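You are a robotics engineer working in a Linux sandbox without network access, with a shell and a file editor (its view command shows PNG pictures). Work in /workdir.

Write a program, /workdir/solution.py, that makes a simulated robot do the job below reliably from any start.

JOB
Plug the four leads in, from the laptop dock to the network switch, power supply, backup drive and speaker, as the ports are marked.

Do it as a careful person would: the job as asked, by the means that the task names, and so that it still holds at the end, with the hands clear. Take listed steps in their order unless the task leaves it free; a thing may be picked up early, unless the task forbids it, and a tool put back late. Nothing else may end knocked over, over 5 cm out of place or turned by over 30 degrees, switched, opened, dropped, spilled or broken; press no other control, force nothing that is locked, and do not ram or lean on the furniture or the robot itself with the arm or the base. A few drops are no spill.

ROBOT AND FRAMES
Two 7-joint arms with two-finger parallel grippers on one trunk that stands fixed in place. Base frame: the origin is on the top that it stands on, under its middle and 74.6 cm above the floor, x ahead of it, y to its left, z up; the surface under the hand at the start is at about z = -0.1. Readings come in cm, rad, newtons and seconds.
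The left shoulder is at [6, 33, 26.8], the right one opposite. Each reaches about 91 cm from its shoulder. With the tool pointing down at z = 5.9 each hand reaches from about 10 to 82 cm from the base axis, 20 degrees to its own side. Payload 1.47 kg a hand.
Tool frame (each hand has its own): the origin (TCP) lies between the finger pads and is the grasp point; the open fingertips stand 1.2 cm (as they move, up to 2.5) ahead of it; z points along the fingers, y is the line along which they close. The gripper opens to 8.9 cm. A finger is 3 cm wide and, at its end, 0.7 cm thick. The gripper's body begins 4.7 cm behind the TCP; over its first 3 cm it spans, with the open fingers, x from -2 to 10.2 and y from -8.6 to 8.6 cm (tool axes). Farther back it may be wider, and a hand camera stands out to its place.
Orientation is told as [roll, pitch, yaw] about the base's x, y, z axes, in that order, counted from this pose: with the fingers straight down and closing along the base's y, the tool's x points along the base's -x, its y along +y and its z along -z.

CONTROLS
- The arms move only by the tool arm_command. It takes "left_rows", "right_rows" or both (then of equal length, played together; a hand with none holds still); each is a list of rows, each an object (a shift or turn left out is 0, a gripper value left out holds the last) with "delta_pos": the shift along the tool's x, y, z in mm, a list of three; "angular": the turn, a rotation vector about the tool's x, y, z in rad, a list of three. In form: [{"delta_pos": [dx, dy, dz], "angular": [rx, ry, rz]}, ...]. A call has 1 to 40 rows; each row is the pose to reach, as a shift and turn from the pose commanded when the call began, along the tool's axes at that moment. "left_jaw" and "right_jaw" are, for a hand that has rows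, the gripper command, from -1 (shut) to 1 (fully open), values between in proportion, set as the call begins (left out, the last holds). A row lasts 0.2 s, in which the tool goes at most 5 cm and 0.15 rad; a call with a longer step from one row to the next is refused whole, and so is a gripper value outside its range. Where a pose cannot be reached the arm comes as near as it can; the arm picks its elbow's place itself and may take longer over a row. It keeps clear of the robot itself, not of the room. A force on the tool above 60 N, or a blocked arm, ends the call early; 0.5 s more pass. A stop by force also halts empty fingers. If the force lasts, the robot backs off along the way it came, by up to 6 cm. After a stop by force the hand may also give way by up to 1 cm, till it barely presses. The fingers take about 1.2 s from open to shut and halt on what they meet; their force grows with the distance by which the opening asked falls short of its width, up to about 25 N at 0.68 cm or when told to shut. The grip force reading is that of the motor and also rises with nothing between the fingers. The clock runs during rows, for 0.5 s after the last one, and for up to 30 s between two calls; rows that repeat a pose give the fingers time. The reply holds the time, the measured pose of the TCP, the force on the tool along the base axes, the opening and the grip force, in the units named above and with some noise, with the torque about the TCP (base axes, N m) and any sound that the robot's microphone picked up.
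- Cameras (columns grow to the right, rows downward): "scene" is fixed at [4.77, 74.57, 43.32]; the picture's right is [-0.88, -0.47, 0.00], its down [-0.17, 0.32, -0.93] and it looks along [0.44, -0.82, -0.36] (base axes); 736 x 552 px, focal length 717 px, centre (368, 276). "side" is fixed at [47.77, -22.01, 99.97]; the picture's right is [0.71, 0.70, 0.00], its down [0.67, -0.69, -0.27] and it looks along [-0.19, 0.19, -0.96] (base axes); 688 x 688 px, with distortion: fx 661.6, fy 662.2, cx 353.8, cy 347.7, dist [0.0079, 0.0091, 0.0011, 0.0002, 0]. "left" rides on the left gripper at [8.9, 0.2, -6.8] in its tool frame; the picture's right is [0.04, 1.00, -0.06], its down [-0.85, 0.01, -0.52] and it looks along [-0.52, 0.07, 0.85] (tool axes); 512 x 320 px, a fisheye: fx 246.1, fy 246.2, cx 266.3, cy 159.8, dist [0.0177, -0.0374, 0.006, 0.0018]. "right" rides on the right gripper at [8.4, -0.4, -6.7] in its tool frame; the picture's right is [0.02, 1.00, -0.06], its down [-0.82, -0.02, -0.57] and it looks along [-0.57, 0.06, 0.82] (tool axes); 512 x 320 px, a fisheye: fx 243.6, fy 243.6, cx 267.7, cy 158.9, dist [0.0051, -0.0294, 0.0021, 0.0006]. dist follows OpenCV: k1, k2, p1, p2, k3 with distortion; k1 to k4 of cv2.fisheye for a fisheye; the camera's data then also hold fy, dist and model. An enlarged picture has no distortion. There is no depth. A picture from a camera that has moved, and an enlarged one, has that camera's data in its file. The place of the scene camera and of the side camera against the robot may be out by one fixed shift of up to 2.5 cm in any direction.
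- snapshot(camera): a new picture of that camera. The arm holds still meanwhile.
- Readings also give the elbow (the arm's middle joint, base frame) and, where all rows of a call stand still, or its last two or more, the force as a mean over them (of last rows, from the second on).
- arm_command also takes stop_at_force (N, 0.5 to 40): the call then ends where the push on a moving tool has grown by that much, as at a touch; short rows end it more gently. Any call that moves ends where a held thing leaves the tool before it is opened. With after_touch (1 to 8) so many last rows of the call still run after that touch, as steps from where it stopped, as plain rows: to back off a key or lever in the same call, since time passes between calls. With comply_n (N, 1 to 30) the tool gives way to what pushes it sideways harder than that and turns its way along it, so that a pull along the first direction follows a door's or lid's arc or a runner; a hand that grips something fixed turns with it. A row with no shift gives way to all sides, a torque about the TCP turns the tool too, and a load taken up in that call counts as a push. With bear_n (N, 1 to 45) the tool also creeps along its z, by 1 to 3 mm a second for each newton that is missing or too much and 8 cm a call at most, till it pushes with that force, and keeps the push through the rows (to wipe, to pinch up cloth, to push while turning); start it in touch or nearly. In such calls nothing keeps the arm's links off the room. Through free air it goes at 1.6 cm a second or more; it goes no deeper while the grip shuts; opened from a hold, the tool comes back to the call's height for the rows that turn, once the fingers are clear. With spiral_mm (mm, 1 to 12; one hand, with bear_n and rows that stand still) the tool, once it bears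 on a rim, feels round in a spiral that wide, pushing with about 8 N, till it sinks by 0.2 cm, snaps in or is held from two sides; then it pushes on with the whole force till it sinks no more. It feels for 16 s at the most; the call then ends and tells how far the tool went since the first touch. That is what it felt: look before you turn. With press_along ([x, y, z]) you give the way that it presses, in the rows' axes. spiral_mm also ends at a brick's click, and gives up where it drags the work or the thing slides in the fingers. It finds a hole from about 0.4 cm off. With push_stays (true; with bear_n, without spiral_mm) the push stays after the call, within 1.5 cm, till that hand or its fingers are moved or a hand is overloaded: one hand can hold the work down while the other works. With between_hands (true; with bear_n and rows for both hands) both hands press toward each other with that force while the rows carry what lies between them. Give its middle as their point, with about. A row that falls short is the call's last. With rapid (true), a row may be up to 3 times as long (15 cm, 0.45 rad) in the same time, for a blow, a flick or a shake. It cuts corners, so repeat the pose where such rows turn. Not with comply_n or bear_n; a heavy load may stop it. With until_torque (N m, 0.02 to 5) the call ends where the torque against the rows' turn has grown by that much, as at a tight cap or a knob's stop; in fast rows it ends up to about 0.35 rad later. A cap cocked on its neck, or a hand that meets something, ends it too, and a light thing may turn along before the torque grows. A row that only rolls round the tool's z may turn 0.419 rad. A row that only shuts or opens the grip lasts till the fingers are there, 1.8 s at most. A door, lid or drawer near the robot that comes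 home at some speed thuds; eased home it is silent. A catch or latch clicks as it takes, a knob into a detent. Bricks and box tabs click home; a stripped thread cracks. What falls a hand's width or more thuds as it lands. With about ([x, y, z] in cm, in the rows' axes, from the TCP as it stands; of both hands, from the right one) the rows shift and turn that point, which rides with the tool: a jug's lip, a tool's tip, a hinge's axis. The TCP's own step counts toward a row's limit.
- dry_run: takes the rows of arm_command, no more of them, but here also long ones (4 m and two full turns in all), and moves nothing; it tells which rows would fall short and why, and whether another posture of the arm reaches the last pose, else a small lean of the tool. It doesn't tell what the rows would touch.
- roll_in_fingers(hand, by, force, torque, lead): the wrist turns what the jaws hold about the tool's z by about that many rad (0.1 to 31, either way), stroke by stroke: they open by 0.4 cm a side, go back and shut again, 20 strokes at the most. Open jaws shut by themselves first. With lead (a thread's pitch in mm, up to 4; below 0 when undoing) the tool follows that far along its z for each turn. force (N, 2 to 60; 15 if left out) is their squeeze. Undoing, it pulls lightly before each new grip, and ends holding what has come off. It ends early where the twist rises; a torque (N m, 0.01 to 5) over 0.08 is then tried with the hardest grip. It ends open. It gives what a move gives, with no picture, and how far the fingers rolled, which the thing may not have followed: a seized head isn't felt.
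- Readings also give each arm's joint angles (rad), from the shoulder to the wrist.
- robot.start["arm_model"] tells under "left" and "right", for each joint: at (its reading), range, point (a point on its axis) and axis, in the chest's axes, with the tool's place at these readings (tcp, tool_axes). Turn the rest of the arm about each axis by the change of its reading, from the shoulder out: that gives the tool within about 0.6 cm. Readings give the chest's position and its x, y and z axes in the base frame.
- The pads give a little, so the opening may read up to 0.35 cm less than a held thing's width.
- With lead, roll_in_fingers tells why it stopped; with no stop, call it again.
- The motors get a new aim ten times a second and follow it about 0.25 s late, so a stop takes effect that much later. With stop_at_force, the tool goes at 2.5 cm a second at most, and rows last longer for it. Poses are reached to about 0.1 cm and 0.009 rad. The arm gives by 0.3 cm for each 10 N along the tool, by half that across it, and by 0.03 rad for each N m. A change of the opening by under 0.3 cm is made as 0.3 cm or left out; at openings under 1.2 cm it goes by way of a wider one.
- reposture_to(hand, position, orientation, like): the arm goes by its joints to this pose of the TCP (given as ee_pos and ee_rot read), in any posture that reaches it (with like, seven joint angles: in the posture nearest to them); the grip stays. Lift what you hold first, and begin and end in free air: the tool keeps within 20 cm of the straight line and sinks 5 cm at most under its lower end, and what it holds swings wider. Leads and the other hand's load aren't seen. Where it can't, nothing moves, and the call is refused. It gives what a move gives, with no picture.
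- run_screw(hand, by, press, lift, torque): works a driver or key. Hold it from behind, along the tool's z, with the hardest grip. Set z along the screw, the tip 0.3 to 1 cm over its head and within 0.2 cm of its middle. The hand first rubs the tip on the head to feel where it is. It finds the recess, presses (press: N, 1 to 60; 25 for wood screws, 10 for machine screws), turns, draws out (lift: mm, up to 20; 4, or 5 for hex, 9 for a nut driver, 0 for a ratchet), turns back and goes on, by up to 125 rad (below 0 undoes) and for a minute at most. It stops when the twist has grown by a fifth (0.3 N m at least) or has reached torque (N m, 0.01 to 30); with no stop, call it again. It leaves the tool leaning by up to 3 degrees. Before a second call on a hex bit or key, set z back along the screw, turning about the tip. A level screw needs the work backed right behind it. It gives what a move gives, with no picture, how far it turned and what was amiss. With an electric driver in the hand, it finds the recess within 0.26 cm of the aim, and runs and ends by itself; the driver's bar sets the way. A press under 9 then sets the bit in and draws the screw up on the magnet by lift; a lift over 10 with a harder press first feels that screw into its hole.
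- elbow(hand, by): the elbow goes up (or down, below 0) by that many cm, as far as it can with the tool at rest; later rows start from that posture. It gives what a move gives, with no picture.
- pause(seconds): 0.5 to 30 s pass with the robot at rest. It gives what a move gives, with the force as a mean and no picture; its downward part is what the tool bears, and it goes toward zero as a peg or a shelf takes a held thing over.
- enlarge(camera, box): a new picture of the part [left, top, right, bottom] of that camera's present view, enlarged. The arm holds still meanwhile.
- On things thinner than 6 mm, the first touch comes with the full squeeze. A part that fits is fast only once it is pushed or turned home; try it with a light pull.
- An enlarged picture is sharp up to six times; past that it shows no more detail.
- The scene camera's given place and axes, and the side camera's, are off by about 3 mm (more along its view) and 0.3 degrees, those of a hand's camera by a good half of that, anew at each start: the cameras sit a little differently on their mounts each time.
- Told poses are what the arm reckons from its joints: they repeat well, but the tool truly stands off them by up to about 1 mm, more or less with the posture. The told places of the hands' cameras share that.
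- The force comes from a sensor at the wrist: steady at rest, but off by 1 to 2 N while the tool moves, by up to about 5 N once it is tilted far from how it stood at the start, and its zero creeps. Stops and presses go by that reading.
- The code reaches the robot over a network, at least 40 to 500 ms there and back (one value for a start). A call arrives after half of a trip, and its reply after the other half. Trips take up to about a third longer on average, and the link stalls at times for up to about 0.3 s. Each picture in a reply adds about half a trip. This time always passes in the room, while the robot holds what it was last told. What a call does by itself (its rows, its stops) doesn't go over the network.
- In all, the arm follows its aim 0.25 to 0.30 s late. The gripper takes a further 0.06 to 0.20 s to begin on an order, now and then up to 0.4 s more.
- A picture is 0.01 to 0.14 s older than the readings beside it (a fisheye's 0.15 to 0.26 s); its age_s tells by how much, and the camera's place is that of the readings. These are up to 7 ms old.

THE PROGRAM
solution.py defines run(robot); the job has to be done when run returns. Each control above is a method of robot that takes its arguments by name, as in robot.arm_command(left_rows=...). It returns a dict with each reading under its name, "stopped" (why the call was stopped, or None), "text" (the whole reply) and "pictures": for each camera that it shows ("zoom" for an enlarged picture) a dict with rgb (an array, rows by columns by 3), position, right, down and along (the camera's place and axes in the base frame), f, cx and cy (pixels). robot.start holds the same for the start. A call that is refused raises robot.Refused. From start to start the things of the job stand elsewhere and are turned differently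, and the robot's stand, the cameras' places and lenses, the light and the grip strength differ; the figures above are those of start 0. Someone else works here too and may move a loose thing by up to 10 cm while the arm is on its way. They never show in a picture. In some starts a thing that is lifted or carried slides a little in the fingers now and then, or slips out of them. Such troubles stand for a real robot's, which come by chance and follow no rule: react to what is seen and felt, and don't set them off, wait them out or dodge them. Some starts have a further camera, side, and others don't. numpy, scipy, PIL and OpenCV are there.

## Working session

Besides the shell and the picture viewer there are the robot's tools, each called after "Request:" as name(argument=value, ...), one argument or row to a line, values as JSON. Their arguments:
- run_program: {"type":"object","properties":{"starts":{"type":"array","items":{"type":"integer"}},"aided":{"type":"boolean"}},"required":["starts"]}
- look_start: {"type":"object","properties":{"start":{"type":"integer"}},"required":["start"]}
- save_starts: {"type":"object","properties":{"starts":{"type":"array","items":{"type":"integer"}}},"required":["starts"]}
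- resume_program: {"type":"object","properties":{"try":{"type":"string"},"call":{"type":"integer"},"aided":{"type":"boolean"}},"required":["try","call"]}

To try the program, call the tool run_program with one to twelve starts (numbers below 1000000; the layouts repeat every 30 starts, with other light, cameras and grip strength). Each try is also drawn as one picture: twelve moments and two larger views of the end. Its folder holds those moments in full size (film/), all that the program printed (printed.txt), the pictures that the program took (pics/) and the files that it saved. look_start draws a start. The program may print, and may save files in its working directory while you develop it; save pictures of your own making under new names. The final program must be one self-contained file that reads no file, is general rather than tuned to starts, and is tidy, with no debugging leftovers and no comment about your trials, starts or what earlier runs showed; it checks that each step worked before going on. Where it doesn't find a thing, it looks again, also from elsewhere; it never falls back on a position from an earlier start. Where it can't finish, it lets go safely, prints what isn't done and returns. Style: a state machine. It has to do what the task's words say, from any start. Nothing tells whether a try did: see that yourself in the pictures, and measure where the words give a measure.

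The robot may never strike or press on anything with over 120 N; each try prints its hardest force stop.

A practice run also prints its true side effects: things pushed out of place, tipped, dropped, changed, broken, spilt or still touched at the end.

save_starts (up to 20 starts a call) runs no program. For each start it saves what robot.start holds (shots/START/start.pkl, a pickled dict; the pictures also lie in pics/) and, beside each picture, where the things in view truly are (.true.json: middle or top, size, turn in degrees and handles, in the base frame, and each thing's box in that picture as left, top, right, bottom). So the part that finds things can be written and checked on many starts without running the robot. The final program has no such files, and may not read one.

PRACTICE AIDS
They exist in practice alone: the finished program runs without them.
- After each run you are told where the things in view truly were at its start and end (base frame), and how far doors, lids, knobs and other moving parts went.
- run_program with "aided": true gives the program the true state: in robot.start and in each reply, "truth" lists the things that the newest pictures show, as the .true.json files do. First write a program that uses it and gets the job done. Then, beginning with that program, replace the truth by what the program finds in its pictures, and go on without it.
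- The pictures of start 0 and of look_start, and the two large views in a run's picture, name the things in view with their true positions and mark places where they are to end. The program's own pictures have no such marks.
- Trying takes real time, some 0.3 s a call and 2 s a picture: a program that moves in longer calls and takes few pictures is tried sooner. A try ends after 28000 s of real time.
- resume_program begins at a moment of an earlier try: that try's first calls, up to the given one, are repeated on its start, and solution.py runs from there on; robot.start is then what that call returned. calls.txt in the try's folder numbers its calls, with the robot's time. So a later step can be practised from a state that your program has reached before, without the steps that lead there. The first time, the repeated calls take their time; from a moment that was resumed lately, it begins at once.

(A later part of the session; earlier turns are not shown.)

```bash
cd /workdir && wc -l parts/*.py dev/*.py && cat parts/p1_geometry.py parts/p2_ports.py
```

```text
  210 parts/p1_geometry.py
  137 parts/p2_ports.py
  214 parts/p3_plugs.py
  135 parts/p4_hand.py
  129 parts/p5_desk.py
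  371 parts/p6_job.py
   87 dev/base.py
    7 dev/data.py
    8 dev/ed.py
    9 dev/kin.py
    6 dev/lib.py
   19 dev/sheet.py
   10 dev/show.py
   64 dev/spy.py
   13 dev/t1.py
   28 dev/t2.py
   26 dev/t3.py
   18 dev/t4.py
   24 dev/t5.py
   42 dev/t6.py
   17 dev/t7.py
   23 dev/t8.py
   12 dev/truth.py
 1609 total
"""Plug the four leads in between the laptop dock and the devices beside it.

The hand cameras read the labels over the ports and find the plugs.  Each plug
is pinched by its body, felt into its port, pushed home and tried with a light
pull.  Lengths are in cm, angles in rad and forces in N, in the base frame.
"""
from dataclasses import dataclass
from enum import Enum, auto
from functools import lru_cache
from itertools import permutations, product

import cv2
import numpy as np
from scipy import ndimage
from scipy.optimize import least_squares, minimize
from scipy.spatial.transform import Rotation

# ------------------------------------------------------------------ geometry

UP = np.array([0.0, 0.0, 1.0])
FINGERS_DOWN = np.diag([-1.0, 1.0, -1.0])
CORNERS = np.array([(x, y, z) for x in (-1, 1) for y in (-1, 1) for z in (-1, 1)], float)


def ahead(yaw):
    return np.array([np.cos(yaw), np.sin(yaw), 0.0])


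def leftward(yaw):
    return ahead(yaw + np.pi / 2)


def level_axes(yaw):
    """Rows: ahead, left and up of something that faces this way."""
    return np.array([ahead(yaw), leftward(yaw), UP])


def wrap(angle):
    return (angle + np.pi) % (2 * np.pi) - np.pi


def unit(vector):
    return vector / np.linalg.norm(vector)


def level_distance(a, b):
    return np.linalg.norm(np.asarray(a)[..., :2] - np.asarray(b)[..., :2], axis=-1)


def make_pose(position, yaw, lean=0.0, roll=0.0):
    """The position and orientation of a tool that faces yaw, its wrist leant back and rolled to the left."""
    return np.append(position, Rotation.from_euler("yxz", [-lean, -roll, yaw]).as_euler("xyz"))


def shifted(pose, shift):
    return pose + np.append(shift, [0, 0, 0])


def tool_axes(pose):
    """Columns: the tool's x, y and z."""
    return Rotation.from_euler("xyz", pose[3:]).as_matrix() @ FINGERS_DOWN


def from_tool(pose, points):
    return pose[:3] + np.asarray(points) @ tool_axes(pose).T


def to_tool(pose, points):
    return (points - pose[:3]) @ tool_axes(pose)


def pose_putting(tool_point, place, *angles):
    """The pose that brings this point of the tool to that place."""
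    return make_pose(place - from_tool(make_pose(np.zeros(3), *angles), tool_point), *angles)


def blur(image, sigma):
    return cv2.GaussianBlur(image, (0, 0), sigma) if sigma > 0.3 else image


def box_points(low, high, spacing):
    """A lattice of points on the faces of a box."""
    ticks = [np.linspace(a, b, int(np.ceil((b - a) / spacing)) + 1) for a, b in zip(low, high)]
    points = np.stack(np.meshgrid(*ticks), -1).reshape(-1, 3)
    return points[((points == low) | (points == high)).any(1)]


class View:
    """An enlarged, undistorted picture with its camera."""

    def __init__(self, picture, correction=0.0):
        self.rgb = np.asarray(picture["rgb"], np.float32)
        self.grey = self.rgb.mean(2)
        self.eye = np.asarray(picture["position"], float) + correction
        self.axes = np.array([picture[k] for k in ("right", "down", "along")], float)
        self.focal = picture["f"]
        self.centre = np.array([picture["cx"], picture["cy"]])

    def project(self, points):
        local = (points - self.eye) @ self.axes.T
        return local[..., :2] / np.maximum(local[..., 2:], 0.1) * self.focal + self.centre

    def shows(self, points, margin=0):
        pixels = self.project(points)
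        return ((pixels >= margin) & (pixels < np.array(self.grey.shape[::-1]) - 1 - margin)).all(-1)

    def at_height(self, pixels, z):
        flat = (np.asarray(pixels, float) - self.centre) / self.focal
        rays = flat @ self.axes[:2] + self.axes[2]
        return self.eye + rays * (z - self.eye[2]) / np.minimum(rays[..., 2:], -0.2)

    def smoothed(self, image, point, cell):
        """The image, blurred for sampling on a grid of this cell size near the point."""
        return blur(image, 0.4 * cell * self.focal / np.linalg.norm(point - self.eye))

    def sample(self, image, points):
        pixels = self.project(points).astype(np.float32)
        return cv2.remap(image, pixels, None, cv2.INTER_LINEAR, borderMode=cv2.BORDER_REPLICATE)


# ---------------------------------------------------------------- the things

@dataclass(frozen=True)
class Lead:
    """A kind of lead, with its plugs, its ports and the device at its far end."""
    name: str
    device: str
    device_size: tuple      # depth, width, height
    label: str
    letter_height: float
    hole: tuple             # width, height
    body: tuple             # the plug's length, width, height
    tip: float              # length of the part that enters the port
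    is_round: bool
    hue: tuple              # weights of log red, green, blue that set it off from the desk

    @property
    def is_black(self):
        return max(self.hue) < 0


LEADS = (
    Lead("network", "network switch", (6.6, 9.4, 5.5), "NET", 0.778, (1.29, 0.92),
         (2.8, 1.5, 1.3), 1.3, False, (0.7, 0.3, -1.0)),
    Lead("power", "power supply", (11.0, 7.8, 5.5), "POWER", 0.599, (0.67, 0.67),
         (3.0, 1.2, 1.2), 0.9, True, (-0.34, -0.33, -0.33)),
    Lead("drive", "backup drive", (12.5, 6.2, 10.0), "DRIVE", 0.748, (1.32, 0.57),
         (3.0, 1.7, 1.0), 0.9, False, (-0.8, -0.2, 1.0)),
    Lead("sound", "speaker", (8.5, 8.8, 15.1), "SOUND", 0.630, (0.47, 0.47),
         (2.8, 1.2, 1.2), 1.4, True, (-0.6, 1.0, -0.4)),
)
DOCK = "laptop dock"
DOCK_SIZE = (7.5, 19.4, 6.1)
PORT_HEIGHT = 2.9           # over the desk
LABEL_RISE = 1.72           # from a port's middle to its label's
RIM = 0.06
BOOT = 0.9                  # the sleeve between a plug and its cord
CORD_RADIUS = 0.2


@dataclass
class Block:
    """An upright box, given by the middle of its lower front edge."""
    foot: np.ndarray
    yaw: float
    size: tuple

    def corners(self, margin=0.0):
        depth, width, height = self.size
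        low, high = np.array([0, -width / 2, 0]), np.array([depth, width / 2, height])
        return self.foot + box_points(low - margin, high + margin, 1e3) @ level_axes(self.yaw)

    def distance(self, points):
        """From its faces; below zero inside."""
        half = np.array(self.size) / 2
        beyond = abs((points - self.foot) @ level_axes(self.yaw).T - half * [1, 0, 1]) - half
        return np.linalg.norm(np.maximum(beyond, 0), axis=-1) + np.minimum(beyond.max(-1), 0)


FULL_OPENING = 8.9
FINGER_HALF = 1.55          # half a finger's width
FINGER_THICK = 0.75
FINGER_END = 2.48           # ahead of the TCP, when nearly shut


def hand_boxes(opening):
    """The gripper as boxes (low, high) in its tool frame."""
    inner = opening / 2
    back = 1.3 * (opening / FULL_OPENING) ** 2
    one_side = [
        ((-FINGER_HALF, inner, -1.6 - back), (FINGER_HALF, inner + FINGER_THICK, FINGER_END - back)),
        ((-0.9, inner, -1.6 - back), (0.9, inner + 1.25, 1.9 - back)),
        ((-1.4, inner, -2.6 - back), (1.4, inner + 1.8, -1.2 - back)),
        ((-1.4, 0.5, -4.7), (1.4, inner + 3.2, -2.6 - back)),
        ((-0.8, 4.0, -7.7), (0.8, min(inner + 5.4, 8.6), -4.0)),
    ]
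    other_side = [((a[0], -b[1], a[2]), (b[0], -a[1], b[2])) for a, b in one_side]
    return one_side + other_side + [
        ((-2.25, -5.1, -7.7), (2.3, 5.1, -4.7)),         # body
        ((-3.2, -5.1, -12.0), (3.2, 5.1, -7.7)),
        ((-4.2, -5.3, -24.0), (4.2, 5.3, -12.0)),
        ((-5.45, -2.6, -12.2), (-3.0, 2.6, -7.7)),      # housing on its front
        ((7.6, -2.2, -10.2), (11.6, 2.2, -5.9)),        # camera
    ]


@lru_cache(maxsize=None)
def hand_points(opening):
    return np.vstack([box_points(np.array(low), np.array(high), 0.8 if high[2] > -4.5 else 1.6)
                      for low, high in hand_boxes(opening)])
# ------------------------------------------------------------ reading ports

def arc(x, y, rx, ry, first, last):
    angles = np.radians(np.linspace(first, last, 14))
    return list(zip(x + rx * np.cos(angles), y + ry * np.sin(angles)))


# Bold sans-serif capitals as an advance and strokes, in letter heights.
STEM = [(0.2, 0), (0.2, 1)]
BOWL = [(0.2, 0.92)] + arc(0.56, 0.68, 0.26, 0.24, 90, -90) + [(0.2, 0.44)]
LETTERS = {
    "D": (1.05, [STEM, [(0.2, 0.92)] + arc(0.48, 0.5, 0.4, 0.42, 90, -90) + [(0.2, 0.08)]]),
    "E": (0.97, [STEM] + [[(0.2, y), (0.8, y)] for y in (0.08, 0.5, 0.92)]),
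    "I": (0.40, [STEM]),
    "N": (1.05, [[(0.19, 0), (0.19, 1), (0.86, 0), (0.86, 1)]]),
    "O": (1.13, [arc(0.565, 0.5, 0.4, 0.43, 0, 360)]),
    "P": (0.97, [STEM, BOWL]),
    "R": (1.05, [STEM, [(1.06 * x, y) for x, y in BOWL], [(0.62, 0.44), (0.9, 0)]]),
    "S": (0.97, [arc(0.48, 0.72, 0.31, 0.21, 20, 270) + arc(0.48, 0.29, 0.34, 0.22, 90, -165)]),
    "T": (0.89, [[(0.44, 0), (0.44, 1)], [(0.09, 0.92), (0.8, 0.92)]]),
    "U": (1.05, [[(0.19, 1)] + arc(0.52, 0.39, 0.33, 0.32, 180, 360) + [(0.85, 1)]]),
    "V": (0.97, [[(0.12, 1), (0.485, 0), (0.85, 1)]]),
    "W": (1.37, [[(0.1, 1), (0.37, 0), (0.685, 1), (1.0, 0), (1.27, 1)]]),
}
FACE_WIDE, FACE_TOP, FACE_BOTTOM = 1.9, 2.35, -0.8


@lru_cache(maxsize=None)
def port_pattern(lead, cell):
    """A grid (right, up) over a port's face, and its label, rim and hole drawn on it."""
    right = np.arange(-FACE_WIDE, FACE_WIDE + cell / 2, cell)
    up = np.arange(FACE_TOP, FACE_BOTTOM, -cell)
    fine = 0.01
    x, y = np.meshgrid(np.arange(-FACE_WIDE, FACE_WIDE + cell, fine), np.arange(FACE_TOP, FACE_BOTTOM, -fine))
    text = np.zeros(x.shape, np.uint8)
    size = lead.letter_height
    pen = -sum(LETTERS[letter][0] for letter in lead.label) / 2
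    for letter in lead.label:
        advance, strokes = LETTERS[letter]
        for stroke in strokes:
            line = (np.array(stroke) + [pen, -0.5]) * [size, -size] + [FACE_WIDE, FACE_TOP - LABEL_RISE]
            cv2.polylines(text, [np.int32(np.round(line / fine))], False, 1, round(0.18 * size / fine))
        pen += advance
    text[abs(y - LABEL_RISE) > size / 2] = 0
    if lead.is_round:
        outside = np.hypot(x, y) - lead.hole[0] / 2
    else:
        outside = np.maximum(abs(x) - lead.hole[0] / 2, abs(y) - lead.hole[1] / 2)
    every = round(cell / fine)
    layers = [blur(np.float32(layer), 0.6 * every)[::every, ::every][:len(up), :len(right)]
              for layer in (text, (outside > 0) & (outside < RIM), outside <= 0)]
    return right, up, layers


def face_grid(middle, yaw, right, up):
    return middle - right[None, :, None] * leftward(yaw) + up[:, None, None] * UP


@dataclass(eq=False)
class Port:
    lead: Lead
    mouth: np.ndarray
    yaw: float              # the way in
    match: float
    device: str = ""
    plugged: bool = False
    tries: int = 0


def fit_port(views, port, cell):
    """Move a port until its label and rim agree best with the views."""
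    right, up, layers = port_pattern(port.lead, cell)

    def detail(image):
        return (blur(image, 0.8) - blur(image, 0.22 / cell)).ravel()

    basis = np.array([detail(layer) for layer in layers]).T
    inverse = np.linalg.pinv(basis)
    images = [view.smoothed(np.sqrt(view.grey), port.mouth, cell) for view in views]
    is_label = np.repeat(up > LABEL_RISE / 2, len(right))

    def patches(pose):
        grid = face_grid(pose[:3], pose[3], right, up)
        found = [detail(view.sample(image, grid)) for view, image in zip(views, images)]
        return [patch / (np.linalg.norm(patch) + 1e-6) for patch in found]

    def misfit(pose):
        return np.concatenate([patch - basis @ (inverse @ patch) for patch in patches(pose)])

    def slopes(pose):
        steps = np.eye(4) * cell / 3
        return np.array([misfit(pose + s) - misfit(pose - s) for s in steps]).T * 1.5 / cell

    pose = least_squares(misfit, [*port.mouth, port.yaw], slopes, ftol=1e-4, max_nfev=25).x
    matches = []
    for patch in patches(pose):
        drawn = basis @ (inverse @ patch)
        matches.append(min(np.corrcoef(patch[part], drawn[part])[0, 1] for part in (is_label, ~is_label)))
    return Port(port.lead, pose[:3], pose[3], float(np.nan_to_num(np.mean(matches))))


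def find_ports(view):
    """The labelled ports that a slanting view of the devices shows."""
    cell = 0.06
    middle = view.at_height(np.array(view.grey.shape[::-1]) / 2, PORT_HEIGHT)
    image = view.smoothed(np.sqrt(view.grey), middle, cell)
    right, up = np.arange(-18, 18, cell), np.arange(2.6, -2.6, -cell)
    guesses = []
    for yaw in np.arange(-0.42, 0.43, 0.14):
        sight = (middle - view.eye) * [1, 1, 0]
        sight /= max(sight @ ahead(yaw), 0.3 * np.linalg.norm(sight))
        for distance in 11 * 1.11 ** np.arange(13):
            origin = view.eye * [1, 1, 0] + sight * distance + UP * (PORT_HEIGHT + LABEL_RISE)
            grid = face_grid(origin, yaw, right, up)
            strip = view.sample(image, grid)
            for lead in LEADS:
                _, rows, layers = port_pattern(lead, cell)
                score = abs(cv2.matchTemplate(strip, layers[0][rows > 1.1], cv2.TM_CCOEFF_NORMED))
                for _ in range(2):
                    _, best, _, (col, row) = cv2.minMaxLoc(score)
                    mouth = grid[row, col] - leftward(yaw) * FACE_WIDE - UP * FACE_TOP
                    if best > 0.5 and view.shows(mouth):
                        guesses.append(Port(lead, mouth, yaw, best))
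                    score[:, max(col - 50, 0):col + 50] = 0
    ports, tried = [], []
    for guess in sorted(guesses, key=lambda p: -p.match):
        rivals = ports + [p for p in tried if p.lead is guess.lead]
        apart = 2.0 * view.focal / np.linalg.norm(guess.mouth - view.eye)
        if any(np.linalg.norm(view.project(p.mouth) - view.project(guess.mouth)) < apart for p in rivals):
            continue
        tried.append(guess)
        port = fit_port([view], guess, 0.05)
        if port.match > 0.7 and abs(port.mouth[2] - PORT_HEIGHT) < 2.0 and abs(port.yaw) < 0.7:
            ports.append(port)
        if len(tried) - len(ports) > 5:
            break
    return ports
```

```bash
cd /workdir && cat parts/p3_plugs.py
```

```text
# ------------------------------------------------------------ finding plugs

LIKELY, SURE = 0.55, 0.74     # a plug's match
CORD_STEP = 0.5
K1,K2,K3,K4=2.5,0.3,0.2,1.4


@dataclass
class Plug:
    lead: Lead
    middle: np.ndarray      # of its body
    yaw: float              # the way its tip points
    match: float

    def along(self, distance):
        return self.middle + ahead(self.yaw) * distance

    @property
    def front(self):
        return self.along(self.lead.body[0] / 2)

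    @property
    def tail(self):
        return self.along(-self.lead.body[0] / 2 - BOOT)


def squash(rise):
    return rise / np.hypot(rise, 0.22)


def ring(x, radius):
    angles = np.linspace(0, 2 * np.pi, 16, endpoint=False)
    return np.stack([np.full(16, x), radius * np.cos(angles), radius * np.sin(angles)], 1)


def edge_points(outline, spacing):
    """Points round a convex outline that runs anticlockwise, with their outward normals."""
    sides = np.roll(outline, -1, 0) - outline
    lengths = np.linalg.norm(sides, axis=1) + 1e-9
    ends = np.cumsum(lengths)
    walked = np.arange(spacing / 2, ends[-1], spacing)
    side = np.searchsorted(ends, walked)
    heading = sides[side] / lengths[side, None]
    return outline[side] + heading * (walked - ends[side] + lengths[side])[:, None], heading[:, ::-1] * [1, -1]


def plug_outline(lead, yaw, sight):
    """A plug's edge as cast along the line of sight onto its level.

    Gives points, their outward normals, and weights that average them into
    the body's two flanks, its front and the boot.
    """
    half = np.array(lead.body) / 2
    if lead.is_round:
        body = np.vstack([ring(-half[0], half[1]), ring(half[0], half[1])])
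    else:
        body = CORNERS * (half - [0, 0, 0.08])
    boot = np.vstack([ring(-half[0], 0.36), ring(-half[0] - BOOT, 0.25)])
    cast = level_axes(yaw) @ np.vstack([np.eye(2), -sight[:2] / sight[2]])
    (body, body_normals), (boot, boot_normals) = (
        edge_points(cv2.convexHull(np.float32(solid @ cast))[:, 0], 0.15) for solid in (body, boot))
    points, normals = np.vstack([body, boot]), np.vstack([body_normals, boot_normals])
    on_body = np.arange(len(points)) < len(body)
    off_body = ((points[:, None] - body) * body_normals).sum(-1).max(1) > 0.08
    forward, left = level_axes(yaw)[:2, :2] @ normals.T
    parts = np.array([on_body & (left > 0.7), on_body & (left < -0.7),
                      on_body & (forward > 0.7), off_body & (abs(left) > 0.8)])
    return points, normals, (parts / np.maximum(parts.sum(1, keepdims=True), 1)).T


class DeskMap:
    """A view laid flat just over the desk, with what has each lead's colour."""

    def __init__(self, view, desk, hiding, is_desk, cell):
        self.view, self.desk, self.cell = view, desk, cell
        self.level = desk + 0.55
        rows, cols = view.grey.shape
        corners = view.at_height([[0, 0], [cols, 0], [0, rows], [cols, rows]], self.level)[:, :2]
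        self.origin = np.maximum(corners.min(0), view.eye[:2] - 45)
        end = np.minimum(corners.max(0), view.eye[:2] + 45)
        x, y = np.meshgrid(*(np.arange(a, b, cell) for a, b in zip(self.origin, end)), indexing="ij")
        grid = np.stack([x, y, np.full_like(x, self.level)], -1)

        hidden = np.zeros(view.grey.shape, np.uint8)
        for solid in hiding:
            if ((solid - view.eye) @ view.axes[2]).min() > 1:
                cv2.fillConvexPoly(hidden, cv2.convexHull(np.int32(view.project(solid))), 255)
        self.seen = view.shows(grid) & is_desk(grid) & (view.sample(hidden, grid) == 0)

        logs = np.log(view.sample(blur(view.rgb, 0.7), grid) + 12)
        logs -= self.bare_desk(logs)
        self.tint = {lead: logs @ np.float32(lead.hue) for lead in LEADS}
        colourful = np.max([self.tint[lead] for lead in LEADS if not lead.is_black], 0)
        self.mask = {}
        for lead, tint in self.tint.items():
            if lead.is_black:
                tint -= np.maximum(colourful - 0.15, 0)
                shade = cv2.morphologyEx(np.where(self.seen, tint, 9), cv2.MORPH_OPEN, self.disc(1.0))
                found = (tint - shade > 0.25) & (tint > 0.25) & (colourful < 0.3)
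            else:
                found = (tint >= colourful) & (tint > 0.28)
            self.mask[lead] = np.uint8(found & self.seen)

    def disc(self, radius):
        return cv2.getStructuringElement(cv2.MORPH_ELLIPSE, (2 * round(radius / self.cell) + 1,) * 2)

    def bare_desk(self, logs):
        """The desk's own shade, as it would be without the leads."""
        every = round(0.4 / self.cell)
        unseen = ~self.seen[::every, ::every]
        nearest = ndimage.distance_transform_edt(unseen, return_distances=False, return_indices=True)
        coarse = ndimage.median_filter(logs[::every, ::every][tuple(nearest)], (15, 15, 1))
        return cv2.resize(blur(coarse, 1.0), logs.shape[1::-1])

    def read(self, layer, points):
        where = np.moveaxis((points[..., :2] - self.origin) / self.cell, -1, 0)
        return ndimage.map_coordinates(layer, where, output=np.float32, order=1)

    def agreement(self, lead, middles, yaw, reach):
        """Up to 1 for each middle: how well a plug and the start of its cord fit there."""
        def tint(offsets):
            return self.read(self.tint[lead], middles[:, None] + offsets)

        sight = np.append(middles.mean(0), self.level) - self.view.eye
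        points, normals, parts = plug_outline(lead, yaw, sight)
        rise = tint(points - normals * reach) - tint(points + normals * reach)
        if lead.is_black and reach < 0.1:       # only crispness tells its edge from a shadow's
            slope = (tint(points - normals * 2.5 * reach) - tint(points + normals * 2.5 * reach)) / 2.5
            rise = K1 * abs(rise - slope) + K2 * rise
        edges = (squash(rise) * self.read(self.seen, middles[:, None] + points - normals * reach)) @ parts

        bends = yaw + np.array([-0.3, -0.15, 0, 0.15, 0.3])
        ways = np.repeat(np.stack([np.cos(bends), np.sin(bends)], 1), 3, axis=0)
        cord = -ahead(yaw)[:2] * (lead.body[0] / 2 + BOOT) - ways * np.tile([0.4, 0.8, 1.2], 5)[:, None]
        ridge = self.ridge(lead, middles[:, None] + cord, ways).reshape(-1, 5, 3).mean(2).max(1)
        signs = np.column_stack([edges, ridge])
        return (1 - K3) * signs.mean(1) + K3 * signs.min(1)

    def ridge(self, lead, points, ways):
        """Up to 1 where the lead's cord runs through the points along these ways."""
        aside = ways[..., ::-1] * [-0.45, 0.45]
        on, left, right = (self.read(self.tint[lead], points + aside * side) for side in (0, 1, -1))
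        return squash(on - np.maximum(left, right)) * self.read(self.seen, points)

    def fit_plug(self, lead, near):
        def best_of(middle, yaws, span, reach):
            shifts = np.stack(np.meshgrid(*[np.arange(-span, span + 0.01, reach)] * 2), -1).reshape(-1, 2)
            scores = np.array([self.agreement(lead, middle + shifts, yaw, reach) for yaw in yaws])
            turned, shifted = np.unravel_index(scores.argmax(), scores.shape)
            return np.append(middle + shifts[shifted], yaws[turned]), scores.max()

        pose, match = best_of(near, np.arange(-np.pi, np.pi, np.pi / 16), 1.0, 0.2)
        if match > 0.25:
            reach = K4 * self.cell
            pose, _ = best_of(pose[:2], pose[2] + np.linspace(-0.24, 0.24, 9), 0.45, reach)
            best = minimize(lambda p: -self.agreement(lead, p[None, :2], p[2], reach)[0], pose,
                            method="Nelder-Mead", options={"xatol": 0.004, "fatol": 0.002, "maxfev": 80,
                                                           "initial_simplex": pose + np.eye(4, 3) * 0.05})
            pose, match = best.x, -best.fun
        return Plug(lead, np.append(pose[:2], self.desk + lead.body[2] / 2), wrap(pose[2]), match)

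    def plugs(self, lead):
        """The plugs of this lead that lie in view, the surest first."""
        solid = cv2.morphologyEx(self.mask[lead], cv2.MORPH_CLOSE, self.disc(0.3))
        bulk = blur(np.float32(solid), 0.55 / self.cell)
        found = []
        for _ in range(7):
            _, most, _, (col, row) = cv2.minMaxLoc(bulk)
            if most < 0.5:
                break
            cv2.circle(bulk, (col, row), round(1.4 / self.cell), 0, -1)
            found.append(self.fit_plug(lead, self.origin + np.array([row, col]) * self.cell))
        if lead.is_black:
            coloured = [plug for other in LEADS if not other.is_black for plug in self.plugs(other)]
            found = [plug for plug in found if all(level_distance(plug.middle, c.middle) > 1.25 for c in coloured)]
        return distinct([plug for plug in found if plug.match > LIKELY])

    def cord(self, plug):
        """Points half a centimetre apart along the cord, from this plug as far as it can be followed."""
        bends = np.linspace(-0.3, 0.3, 7)
        paths, headings, scores = plug.tail[None, None, :2], np.array([plug.yaw + np.pi]), np.zeros(1)
        best, best_score = paths[0], 0.0
        while scores[0] > best_score - 3.5 and paths.shape[1] < 130:
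            headings = (headings[:, None] + bends).ravel()
            ways = np.stack([np.cos(headings), np.sin(headings)], 1)
            paths = np.repeat(paths, len(bends), axis=0)
            ends = paths[:, -1] + CORD_STEP * ways
            scores = (scores[:, None] - 3 * bends ** 2).ravel() + self.ridge(plug.lead, ends, ways).clip(0) - 0.35
            order = np.argsort(-scores)
            cells = np.round(np.column_stack([ends / 0.15, headings / 0.15]))[order]
            kept = order[np.sort(np.unique(cells, axis=0, return_index=True)[1])[:60]]
            paths, headings, scores = np.hstack([paths, ends[:, None]])[kept], headings[kept], scores[kept]
            if scores[0] > best_score:
                best, best_score = paths[0], scores[0]
        return np.column_stack([best, np.full(len(best), self.desk)])

    def clutter(self, lead, middle, yaw, half_length, half_width):
        """The area that other leads cover in a rectangle; what is merely dark counts for little."""
        along, across = np.meshgrid(np.arange(-half_length, half_length, 0.1), np.arange(-half_width, half_width, 0.1))
        points = middle + along[..., None] * ahead(yaw) + across[..., None] * leftward(yaw)
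        return 0.01 * sum(self.read(self.mask[other], points).sum() * (0.03 if other.is_black else 1)
                          for other in LEADS if other is not lead)


def distinct(plugs):
    """Of plugs that overlap, only the best."""
    def spine(plug):
        return np.linspace(plug.tail, plug.front, 8)

    kept = []
    for plug in sorted(plugs, key=lambda p: -p.match):
        if all(np.sort(level_distance(spine(plug)[:, None], spine(other)).min(1))[1] > 0.95 for other in kept):
            kept.append(plug)
    return kept
```

```bash
cd /workdir && cat parts/p4_hand.py parts/p5_desk.py
```

```text
# ------------------------------------------------------------------ the hands

# Straight edges of a fully open finger, in the tool frame.
FINGER_EDGES = np.array([
    [(1.1, 4.45, 1.09), (-1.0, 4.45, 1.09)],        # the pad's end
    [(-1.43, 4.45, 0.6), (-1.43, 4.45, -1.1)],        # the pad's front
    [(1.55, 5.21, 0.85), (1.55, 5.21, -0.45)],        # the back of the plate behind it
    [(1.45, 4.85, 1.17), (1.45, 5.15, 1.17)],         # that plate's end
])


def camera_error(views, pose):
    """How far a hand's camera sits off its told place, from its views of the two fingers."""
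    offsets = np.arange(-0.66, 0.67, 0.02)
    errors = np.stack(np.meshgrid(offsets, offsets, offsets), -1).reshape(-1, 3)
    across = np.arange(-1.0, 1.0, 0.01)
    score = -0.5 * (errors ** 2).sum(1)
    for view, side in zip(views, (-1, 1)):
        for first, last in from_tool(pose, FINGER_EDGES * [1, side, 1]):
            normal = unit(np.cross(first - view.eye, last - view.eye))
            strip = view.sample(np.sqrt(view.rgb), np.linspace(first, last, 40) + across[:, None, None] * normal)
            step = np.linalg.norm(np.gradient(blur(strip, 1.6), axis=0), axis=2)
            score += np.interp(errors @ -(normal @ tool_axes(pose)), across, (step / (step + 0.3)).mean(1))
    return errors[score.argmax()]


class Setback(Exception):
    """A step did not work out."""


# Poses with their joint angles.  Each arm draws back, and then folds its wrist over so that the last
# joint is in mid-range while the hand faces ahead.  Both elbows stand to the left, away from the wall.
DRAWN_BACK = {"left": (make_pose([29, 34, 32], 1.0), [0.09, -0.87, -0.08, 2.46, -0.06, 1.55, -2.1]),
              "right": (make_pose([28, -24, 32], -1.0), [0.02, -0.87, 0.23, 2.45, 0.17, 1.56, -1.98])}
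FOLDED = {"left": (make_pose([26, 38, 28], 0.0), [0.75, -0.57, -0.62, 2.31, 2.81, -1.33, 0.3]),
          "right": (make_pose([25, -23, 28], 0.0), [-0.92, -0.77, 0.78, 2.32, -2.63, -1.44, -0.37])}
SHOULDERS = {"left": np.array([6.0, 33.0, 26.8]), "right": np.array([6.0, -33.0, 26.8])}


def cramp(pose):
    """By how much a leaning hand's wrist comes too near to a shoulder."""
    if pose[4] > -0.2:
        return 0.0
    wrist = from_tool(pose, [0, 0, -24.7])
    return max(0.0, *(26 - np.linalg.norm(wrist - shoulder) for shoulder in SHOULDERS.values()))


class Hand:
    """One arm with its gripper and camera."""

    def __init__(self, robot, name):
        self.robot, self.name = robot, name
        self.heard = ""
        self.note(robot.start)
        self.lens = View(robot.start["pictures"][name])
        self.eye = to_tool(self.pose, self.lens.eye)
        self.eye_axes = self.lens.axes @ tool_axes(self.pose)
        self.eye_error = np.zeros(3)

    def note(self, reply):
        self.pose = np.array([*reply[self.name + "_ee_pos"], *reply[self.name + "_ee_rot"]], float)
        self.elbow, self.joints = reply[self.name + "_elbow"], reply[self.name + "_joint angles"]
        self.opening = reply[self.name + "_opening"]
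        self.heard += "".join(line for line in reply["text"].splitlines() if line.startswith("heard"))
        return reply

    def rows(self, poses):
        return {self.name + "_rows": [
            {"delta_pos": (10 * to_tool(self.pose, pose[:3])).tolist(),
             "angular": Rotation.from_matrix(tool_axes(self.pose).T @ tool_axes(pose)).as_rotvec().tolist()}
            for pose in poses]}

    def command(self, poses, opening=None, **options):
        if opening is not None:
            options[self.name + "_jaw"] = 2 * opening / FULL_OPENING - 1
        return self.note(self.robot.arm_command(**self.rows(poses), **options))

    def reaches(self, *poses):
        return max(map(cramp, poses)) < 2 and "fall short" not in self.robot.dry_run(**self.rows(poses))["text"]

    def move(self, *poses, step=4.0, opening=None, guard=None):
        """Go through the poses; False if a push of guard newtons or the arm's reach ends it early."""
        path = [self.pose]
        for pose in poses:
            change = pose - path[-1]
            count = np.ceil(max(np.linalg.norm(change[:3]) / step, np.linalg.norm(change[3:]) / 0.12))
            path += list(np.linspace(path[-1], pose, int(count) + 1)[1:])
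        path = path[1:] + [path[-1]]
        options = {"stop_at_force": guard} if guard else {}
        leaning = step > 0.25 and min(pose[4] for pose in (self.pose, *poses)) < -0.2
        per_call = 2 if leaning else 40
        for first in range(0, len(path), per_call):
            part = path[first:first + per_call]
            reply = self.command(part, opening, **options)
            if reply["stopped"] or np.linalg.norm((part[-1] - self.pose) * [1, 1, 1, 10, 10, 10]) > 0.9:
                return False
            if leaning:
                self.mind_elbow()
        return True

    def mind_elbow(self):
        """Keep the wrist folded, for once it straightens out the elbow swings over to the wall."""
        if self.joints[5] > -0.45:
            is_left = self.elbow[1] > SHOULDERS[self.name][1] + 2
            self.note(self.robot.elbow(hand=self.name, by=-5 if is_left else 10))

    def shift(self, by, **options):
        return self.move(shifted(self.pose, by), **options)

    def set_opening(self, opening):
        self.command([self.pose] * 3, opening)

    def take_posture(self, postures):
        pose, joints = postures[self.name]
        self.note(self.robot.reposture_to(hand=self.name, position=pose[:3].tolist(),
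                                          orientation=pose[3:].tolist(), like=joints))

    def look(self, point, radius):
        """An enlarged view of what lies within the radius of the point."""
        local = self.eye_axes @ (to_tool(self.pose, point) - self.eye)
        middle = self.lens.centre + self.lens.focal * np.arccos(unit(local)[2]) * unit(local[:2] + 1e-9)
        half = min(round(self.lens.focal * np.arctan(radius / np.linalg.norm(local))), 125)
        col, row = np.clip(middle, half, np.array(self.lens.grey.shape[::-1]) - half).astype(int).tolist()
        reply = self.robot.enlarge(camera=self.name, box=[col - half, row - half, col + half, row + half])
        return View(reply["pictures"]["zoom"], tool_axes(self.pose) @ self.eye_error)

    def calibrate(self):
        self.set_opening(FULL_OPENING)
        views = [self.look(from_tool(self.pose, [0.3, 4.6 * side, 0.8]), 2.3) for side in (-1, 1)]
        self.eye_error = self.eye_error + camera_error(views, self.pose)

    def solids(self):
        """The corners of the gripper's parts that stand in its camera's view."""
        return [from_tool(self.pose, box_points(np.array(low) - 0.1, np.array(high) + 0.1, 1e3))
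                for low, high in hand_boxes(self.opening) if high[2] > -4.0]
# ------------------------------------------------------------------- the desk

@dataclass(frozen=True)
class Grip:
    """A way for the fingers to stand astride a plug's body."""
    gap: float              # from its front to theirs
    lean: float
    depth: float = 0.0      # by which they reach below it

    def pose(self, plug, roll=0.0):
        from_heel = [self.gap + 2 * FINGER_HALF * np.cos(self.lean), 0, plug.lead.body[2] / 2 + self.depth]
        front = [FINGER_HALF, 0, FINGER_END] + to_tool(make_pose(np.zeros(3), 0, self.lean), from_heel)
        return pose_putting(front, plug.front, plug.yaw, self.lean, roll)


GRIPS = Grip(0.5, 0.0), Grip(1.15, 0.0), Grip(0.35, 0.42)      # the later ones for taller devices


def plug_points(plug):
    half = np.array(plug.lead.body) / 2
    return plug.middle + box_points(-half, half + [plug.lead.tip, 0, 0], 1.0) @ level_axes(plug.yaw)


def plug_at(port, gap=0.0):
    """A plug on a port's axis, its body this far from the device."""
    return Plug(port.lead, port.mouth - ahead(port.yaw) * (gap + port.lead.body[0] / 2), port.yaw, 1.0)


class Desk:
    """The row of devices with its ports, and the room that it leaves for the hands."""

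    def __init__(self, pairs):
        """Pairs: the two ports of each lead.  The dock's are those that stand closest together."""
        on_dock = min(product(*pairs), key=lambda ports: np.std([port.mouth[1] for port in ports]))
        self.ports = [port for pair in pairs for port in sorted(pair, key=lambda p: p not in on_dock)]
        for port in self.ports:
            port.device = DOCK if port in on_dock else port.lead.device
        x, y, z = np.array([port.mouth for port in self.ports]).T
        self.yaw = -np.arctan(np.polyfit(y, x, 1)[0])
        for port in self.ports:
            port.yaw = self.yaw
        self.origin = np.mean([port.mouth for port in on_dock], 0)
        self.touches = []
        self.set_height(np.median(z) - PORT_HEIGHT)
        sideways = [self.local(port.mouth)[1] for port in self.ports]
        self.span = min(sideways), max(sideways)

    def under(self, point):
        return np.append(point[:2], self.height)

    def local(self, points):
        """Behind the devices' faces, to the left of the dock's middle and over the desk."""
        return (points - self.origin) @ level_axes(self.yaw).T

    def before(self, point, distance):
        return self.under(point) - ahead(self.yaw) * distance

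    def ends(self, lead):
        return [port for port in self.ports if port.lead is lead]

    def is_desk(self, points):
        behind, sideways, _ = np.moveaxis(self.local(points), -1, 0)
        return (behind < 19) & (points[..., 0] > 0) & (sideways > self.span[0] - 24) & (sideways < self.span[1] + 16)

    def blocks(self, but=None):
        """What stands on the desk: devices, the plugs in their ports (but this one) and the robot."""
        blocks = [Block(self.origin, self.yaw, DOCK_SIZE), Block(self.under([-10, 0]), 0.0, (18, 16, 10))]
        blocks += [Block(self.under(shoulder - [8.3, 0, 0]), 0.0, (16.6, 16.6, 1.2)) for shoulder in SHOULDERS.values()]
        for port in self.ports:
            if port.device != DOCK:
                blocks.append(Block(self.under(port.mouth), self.yaw, port.lead.device_size))
            if port.plugged and port is not but:
                length, width, height = port.lead.body
                blocks.append(Block(plug_at(port).tail - UP * height / 2, self.yaw, (length + BOOT, width, height)))
        return blocks

    def clearance(self, pose, points, but=None):
        """Between these points of the tool and whatever stands in the way of them from above."""
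        points = from_tool(pose, points)
        behind, sideways, _ = self.local(points).T
        gaps = [19 - behind.max(), sideways.min() - self.span[0] + 24]
        for block in self.blocks(but):
            if level_distance(block.foot, pose) < 36:
                gaps.append(block.distance(np.maximum(points, [-np.inf, -np.inf, block.foot[2] + 0.3])).min())
        return min(gaps)

    def route(self, start, goal, points, lowest=7.0):
        """Up, across and down to the goal, no higher than these points of the tool need."""
        margin = min(1.2, *(self.clearance(end, points) - 0.1 for end in (start, goal)))
        for height in self.height + np.arange(lowest, 23.0):
            first, second = (shifted(end, UP * max(height - end[2], 0)) for end in (start, goal))
            count = 2 + int(level_distance(start, goal) / 1.5 + np.linalg.norm(goal[3:] - start[3:]) / 0.2)
            if all(self.clearance(pose, points) > margin for pose in np.linspace(first, second, count)):
                return first, second, goal
        raise Setback("no clear way")

    def grip_for(self, port):
        """The first grip that leaves the hand clear of the port's device."""
        return max(GRIPS, key=lambda grip: min(self.clearance(grip.pose(plug_at(port)), hand_points(1.5), port), 0.3))

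    def seated_pose(self, port, grip):
        """The hand with a plug home in the port; a round plug is rolled as far as the arm needs."""
        rolls = np.linspace(0, 0.7, 8) if port.lead.is_round else [0.0]
        return min((grip.pose(plug_at(port), roll) for roll in rolls), key=cramp)

    def felt(self, height):
        """Go by the height at which the fingers have touched the desk."""
        self.touches.append(height)
        self.set_height(np.percentile(self.touches, 30))

    def set_height(self, height):
        self.height = self.origin[2] = height
        for port in self.ports:
            port.mouth[2] = height + PORT_HEIGHT

    def viewpoint(self, hand, point, yaw, slant, distance):
        """A pose whose camera looks down at the point, slanting ahead, from as near as there is room."""
        sight = ahead(yaw) * np.sin(slant) - UP * np.cos(slant)
        for further in range(20):
            pose = pose_putting(hand.eye, point - sight * (distance + further), yaw, max(slant - 0.55, 0))
            if self.clearance(pose, hand_points(FULL_OPENING)) > 1.2:
                return pose
        raise Setback("no room to look")

    def chart(self, hand, point, radius, port=None):
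        """Map the desk round a point, or the level of the plug in a port."""
        hiding = hand.solids() + [block.corners(0.05) for block in self.blocks(but=port)]
        level = port.mouth[2] - 0.55 if port else self.height
        return DeskMap(hand.look(point, radius), level, hiding, self.is_desk, 0.1 if radius > 9 else 0.04)
```

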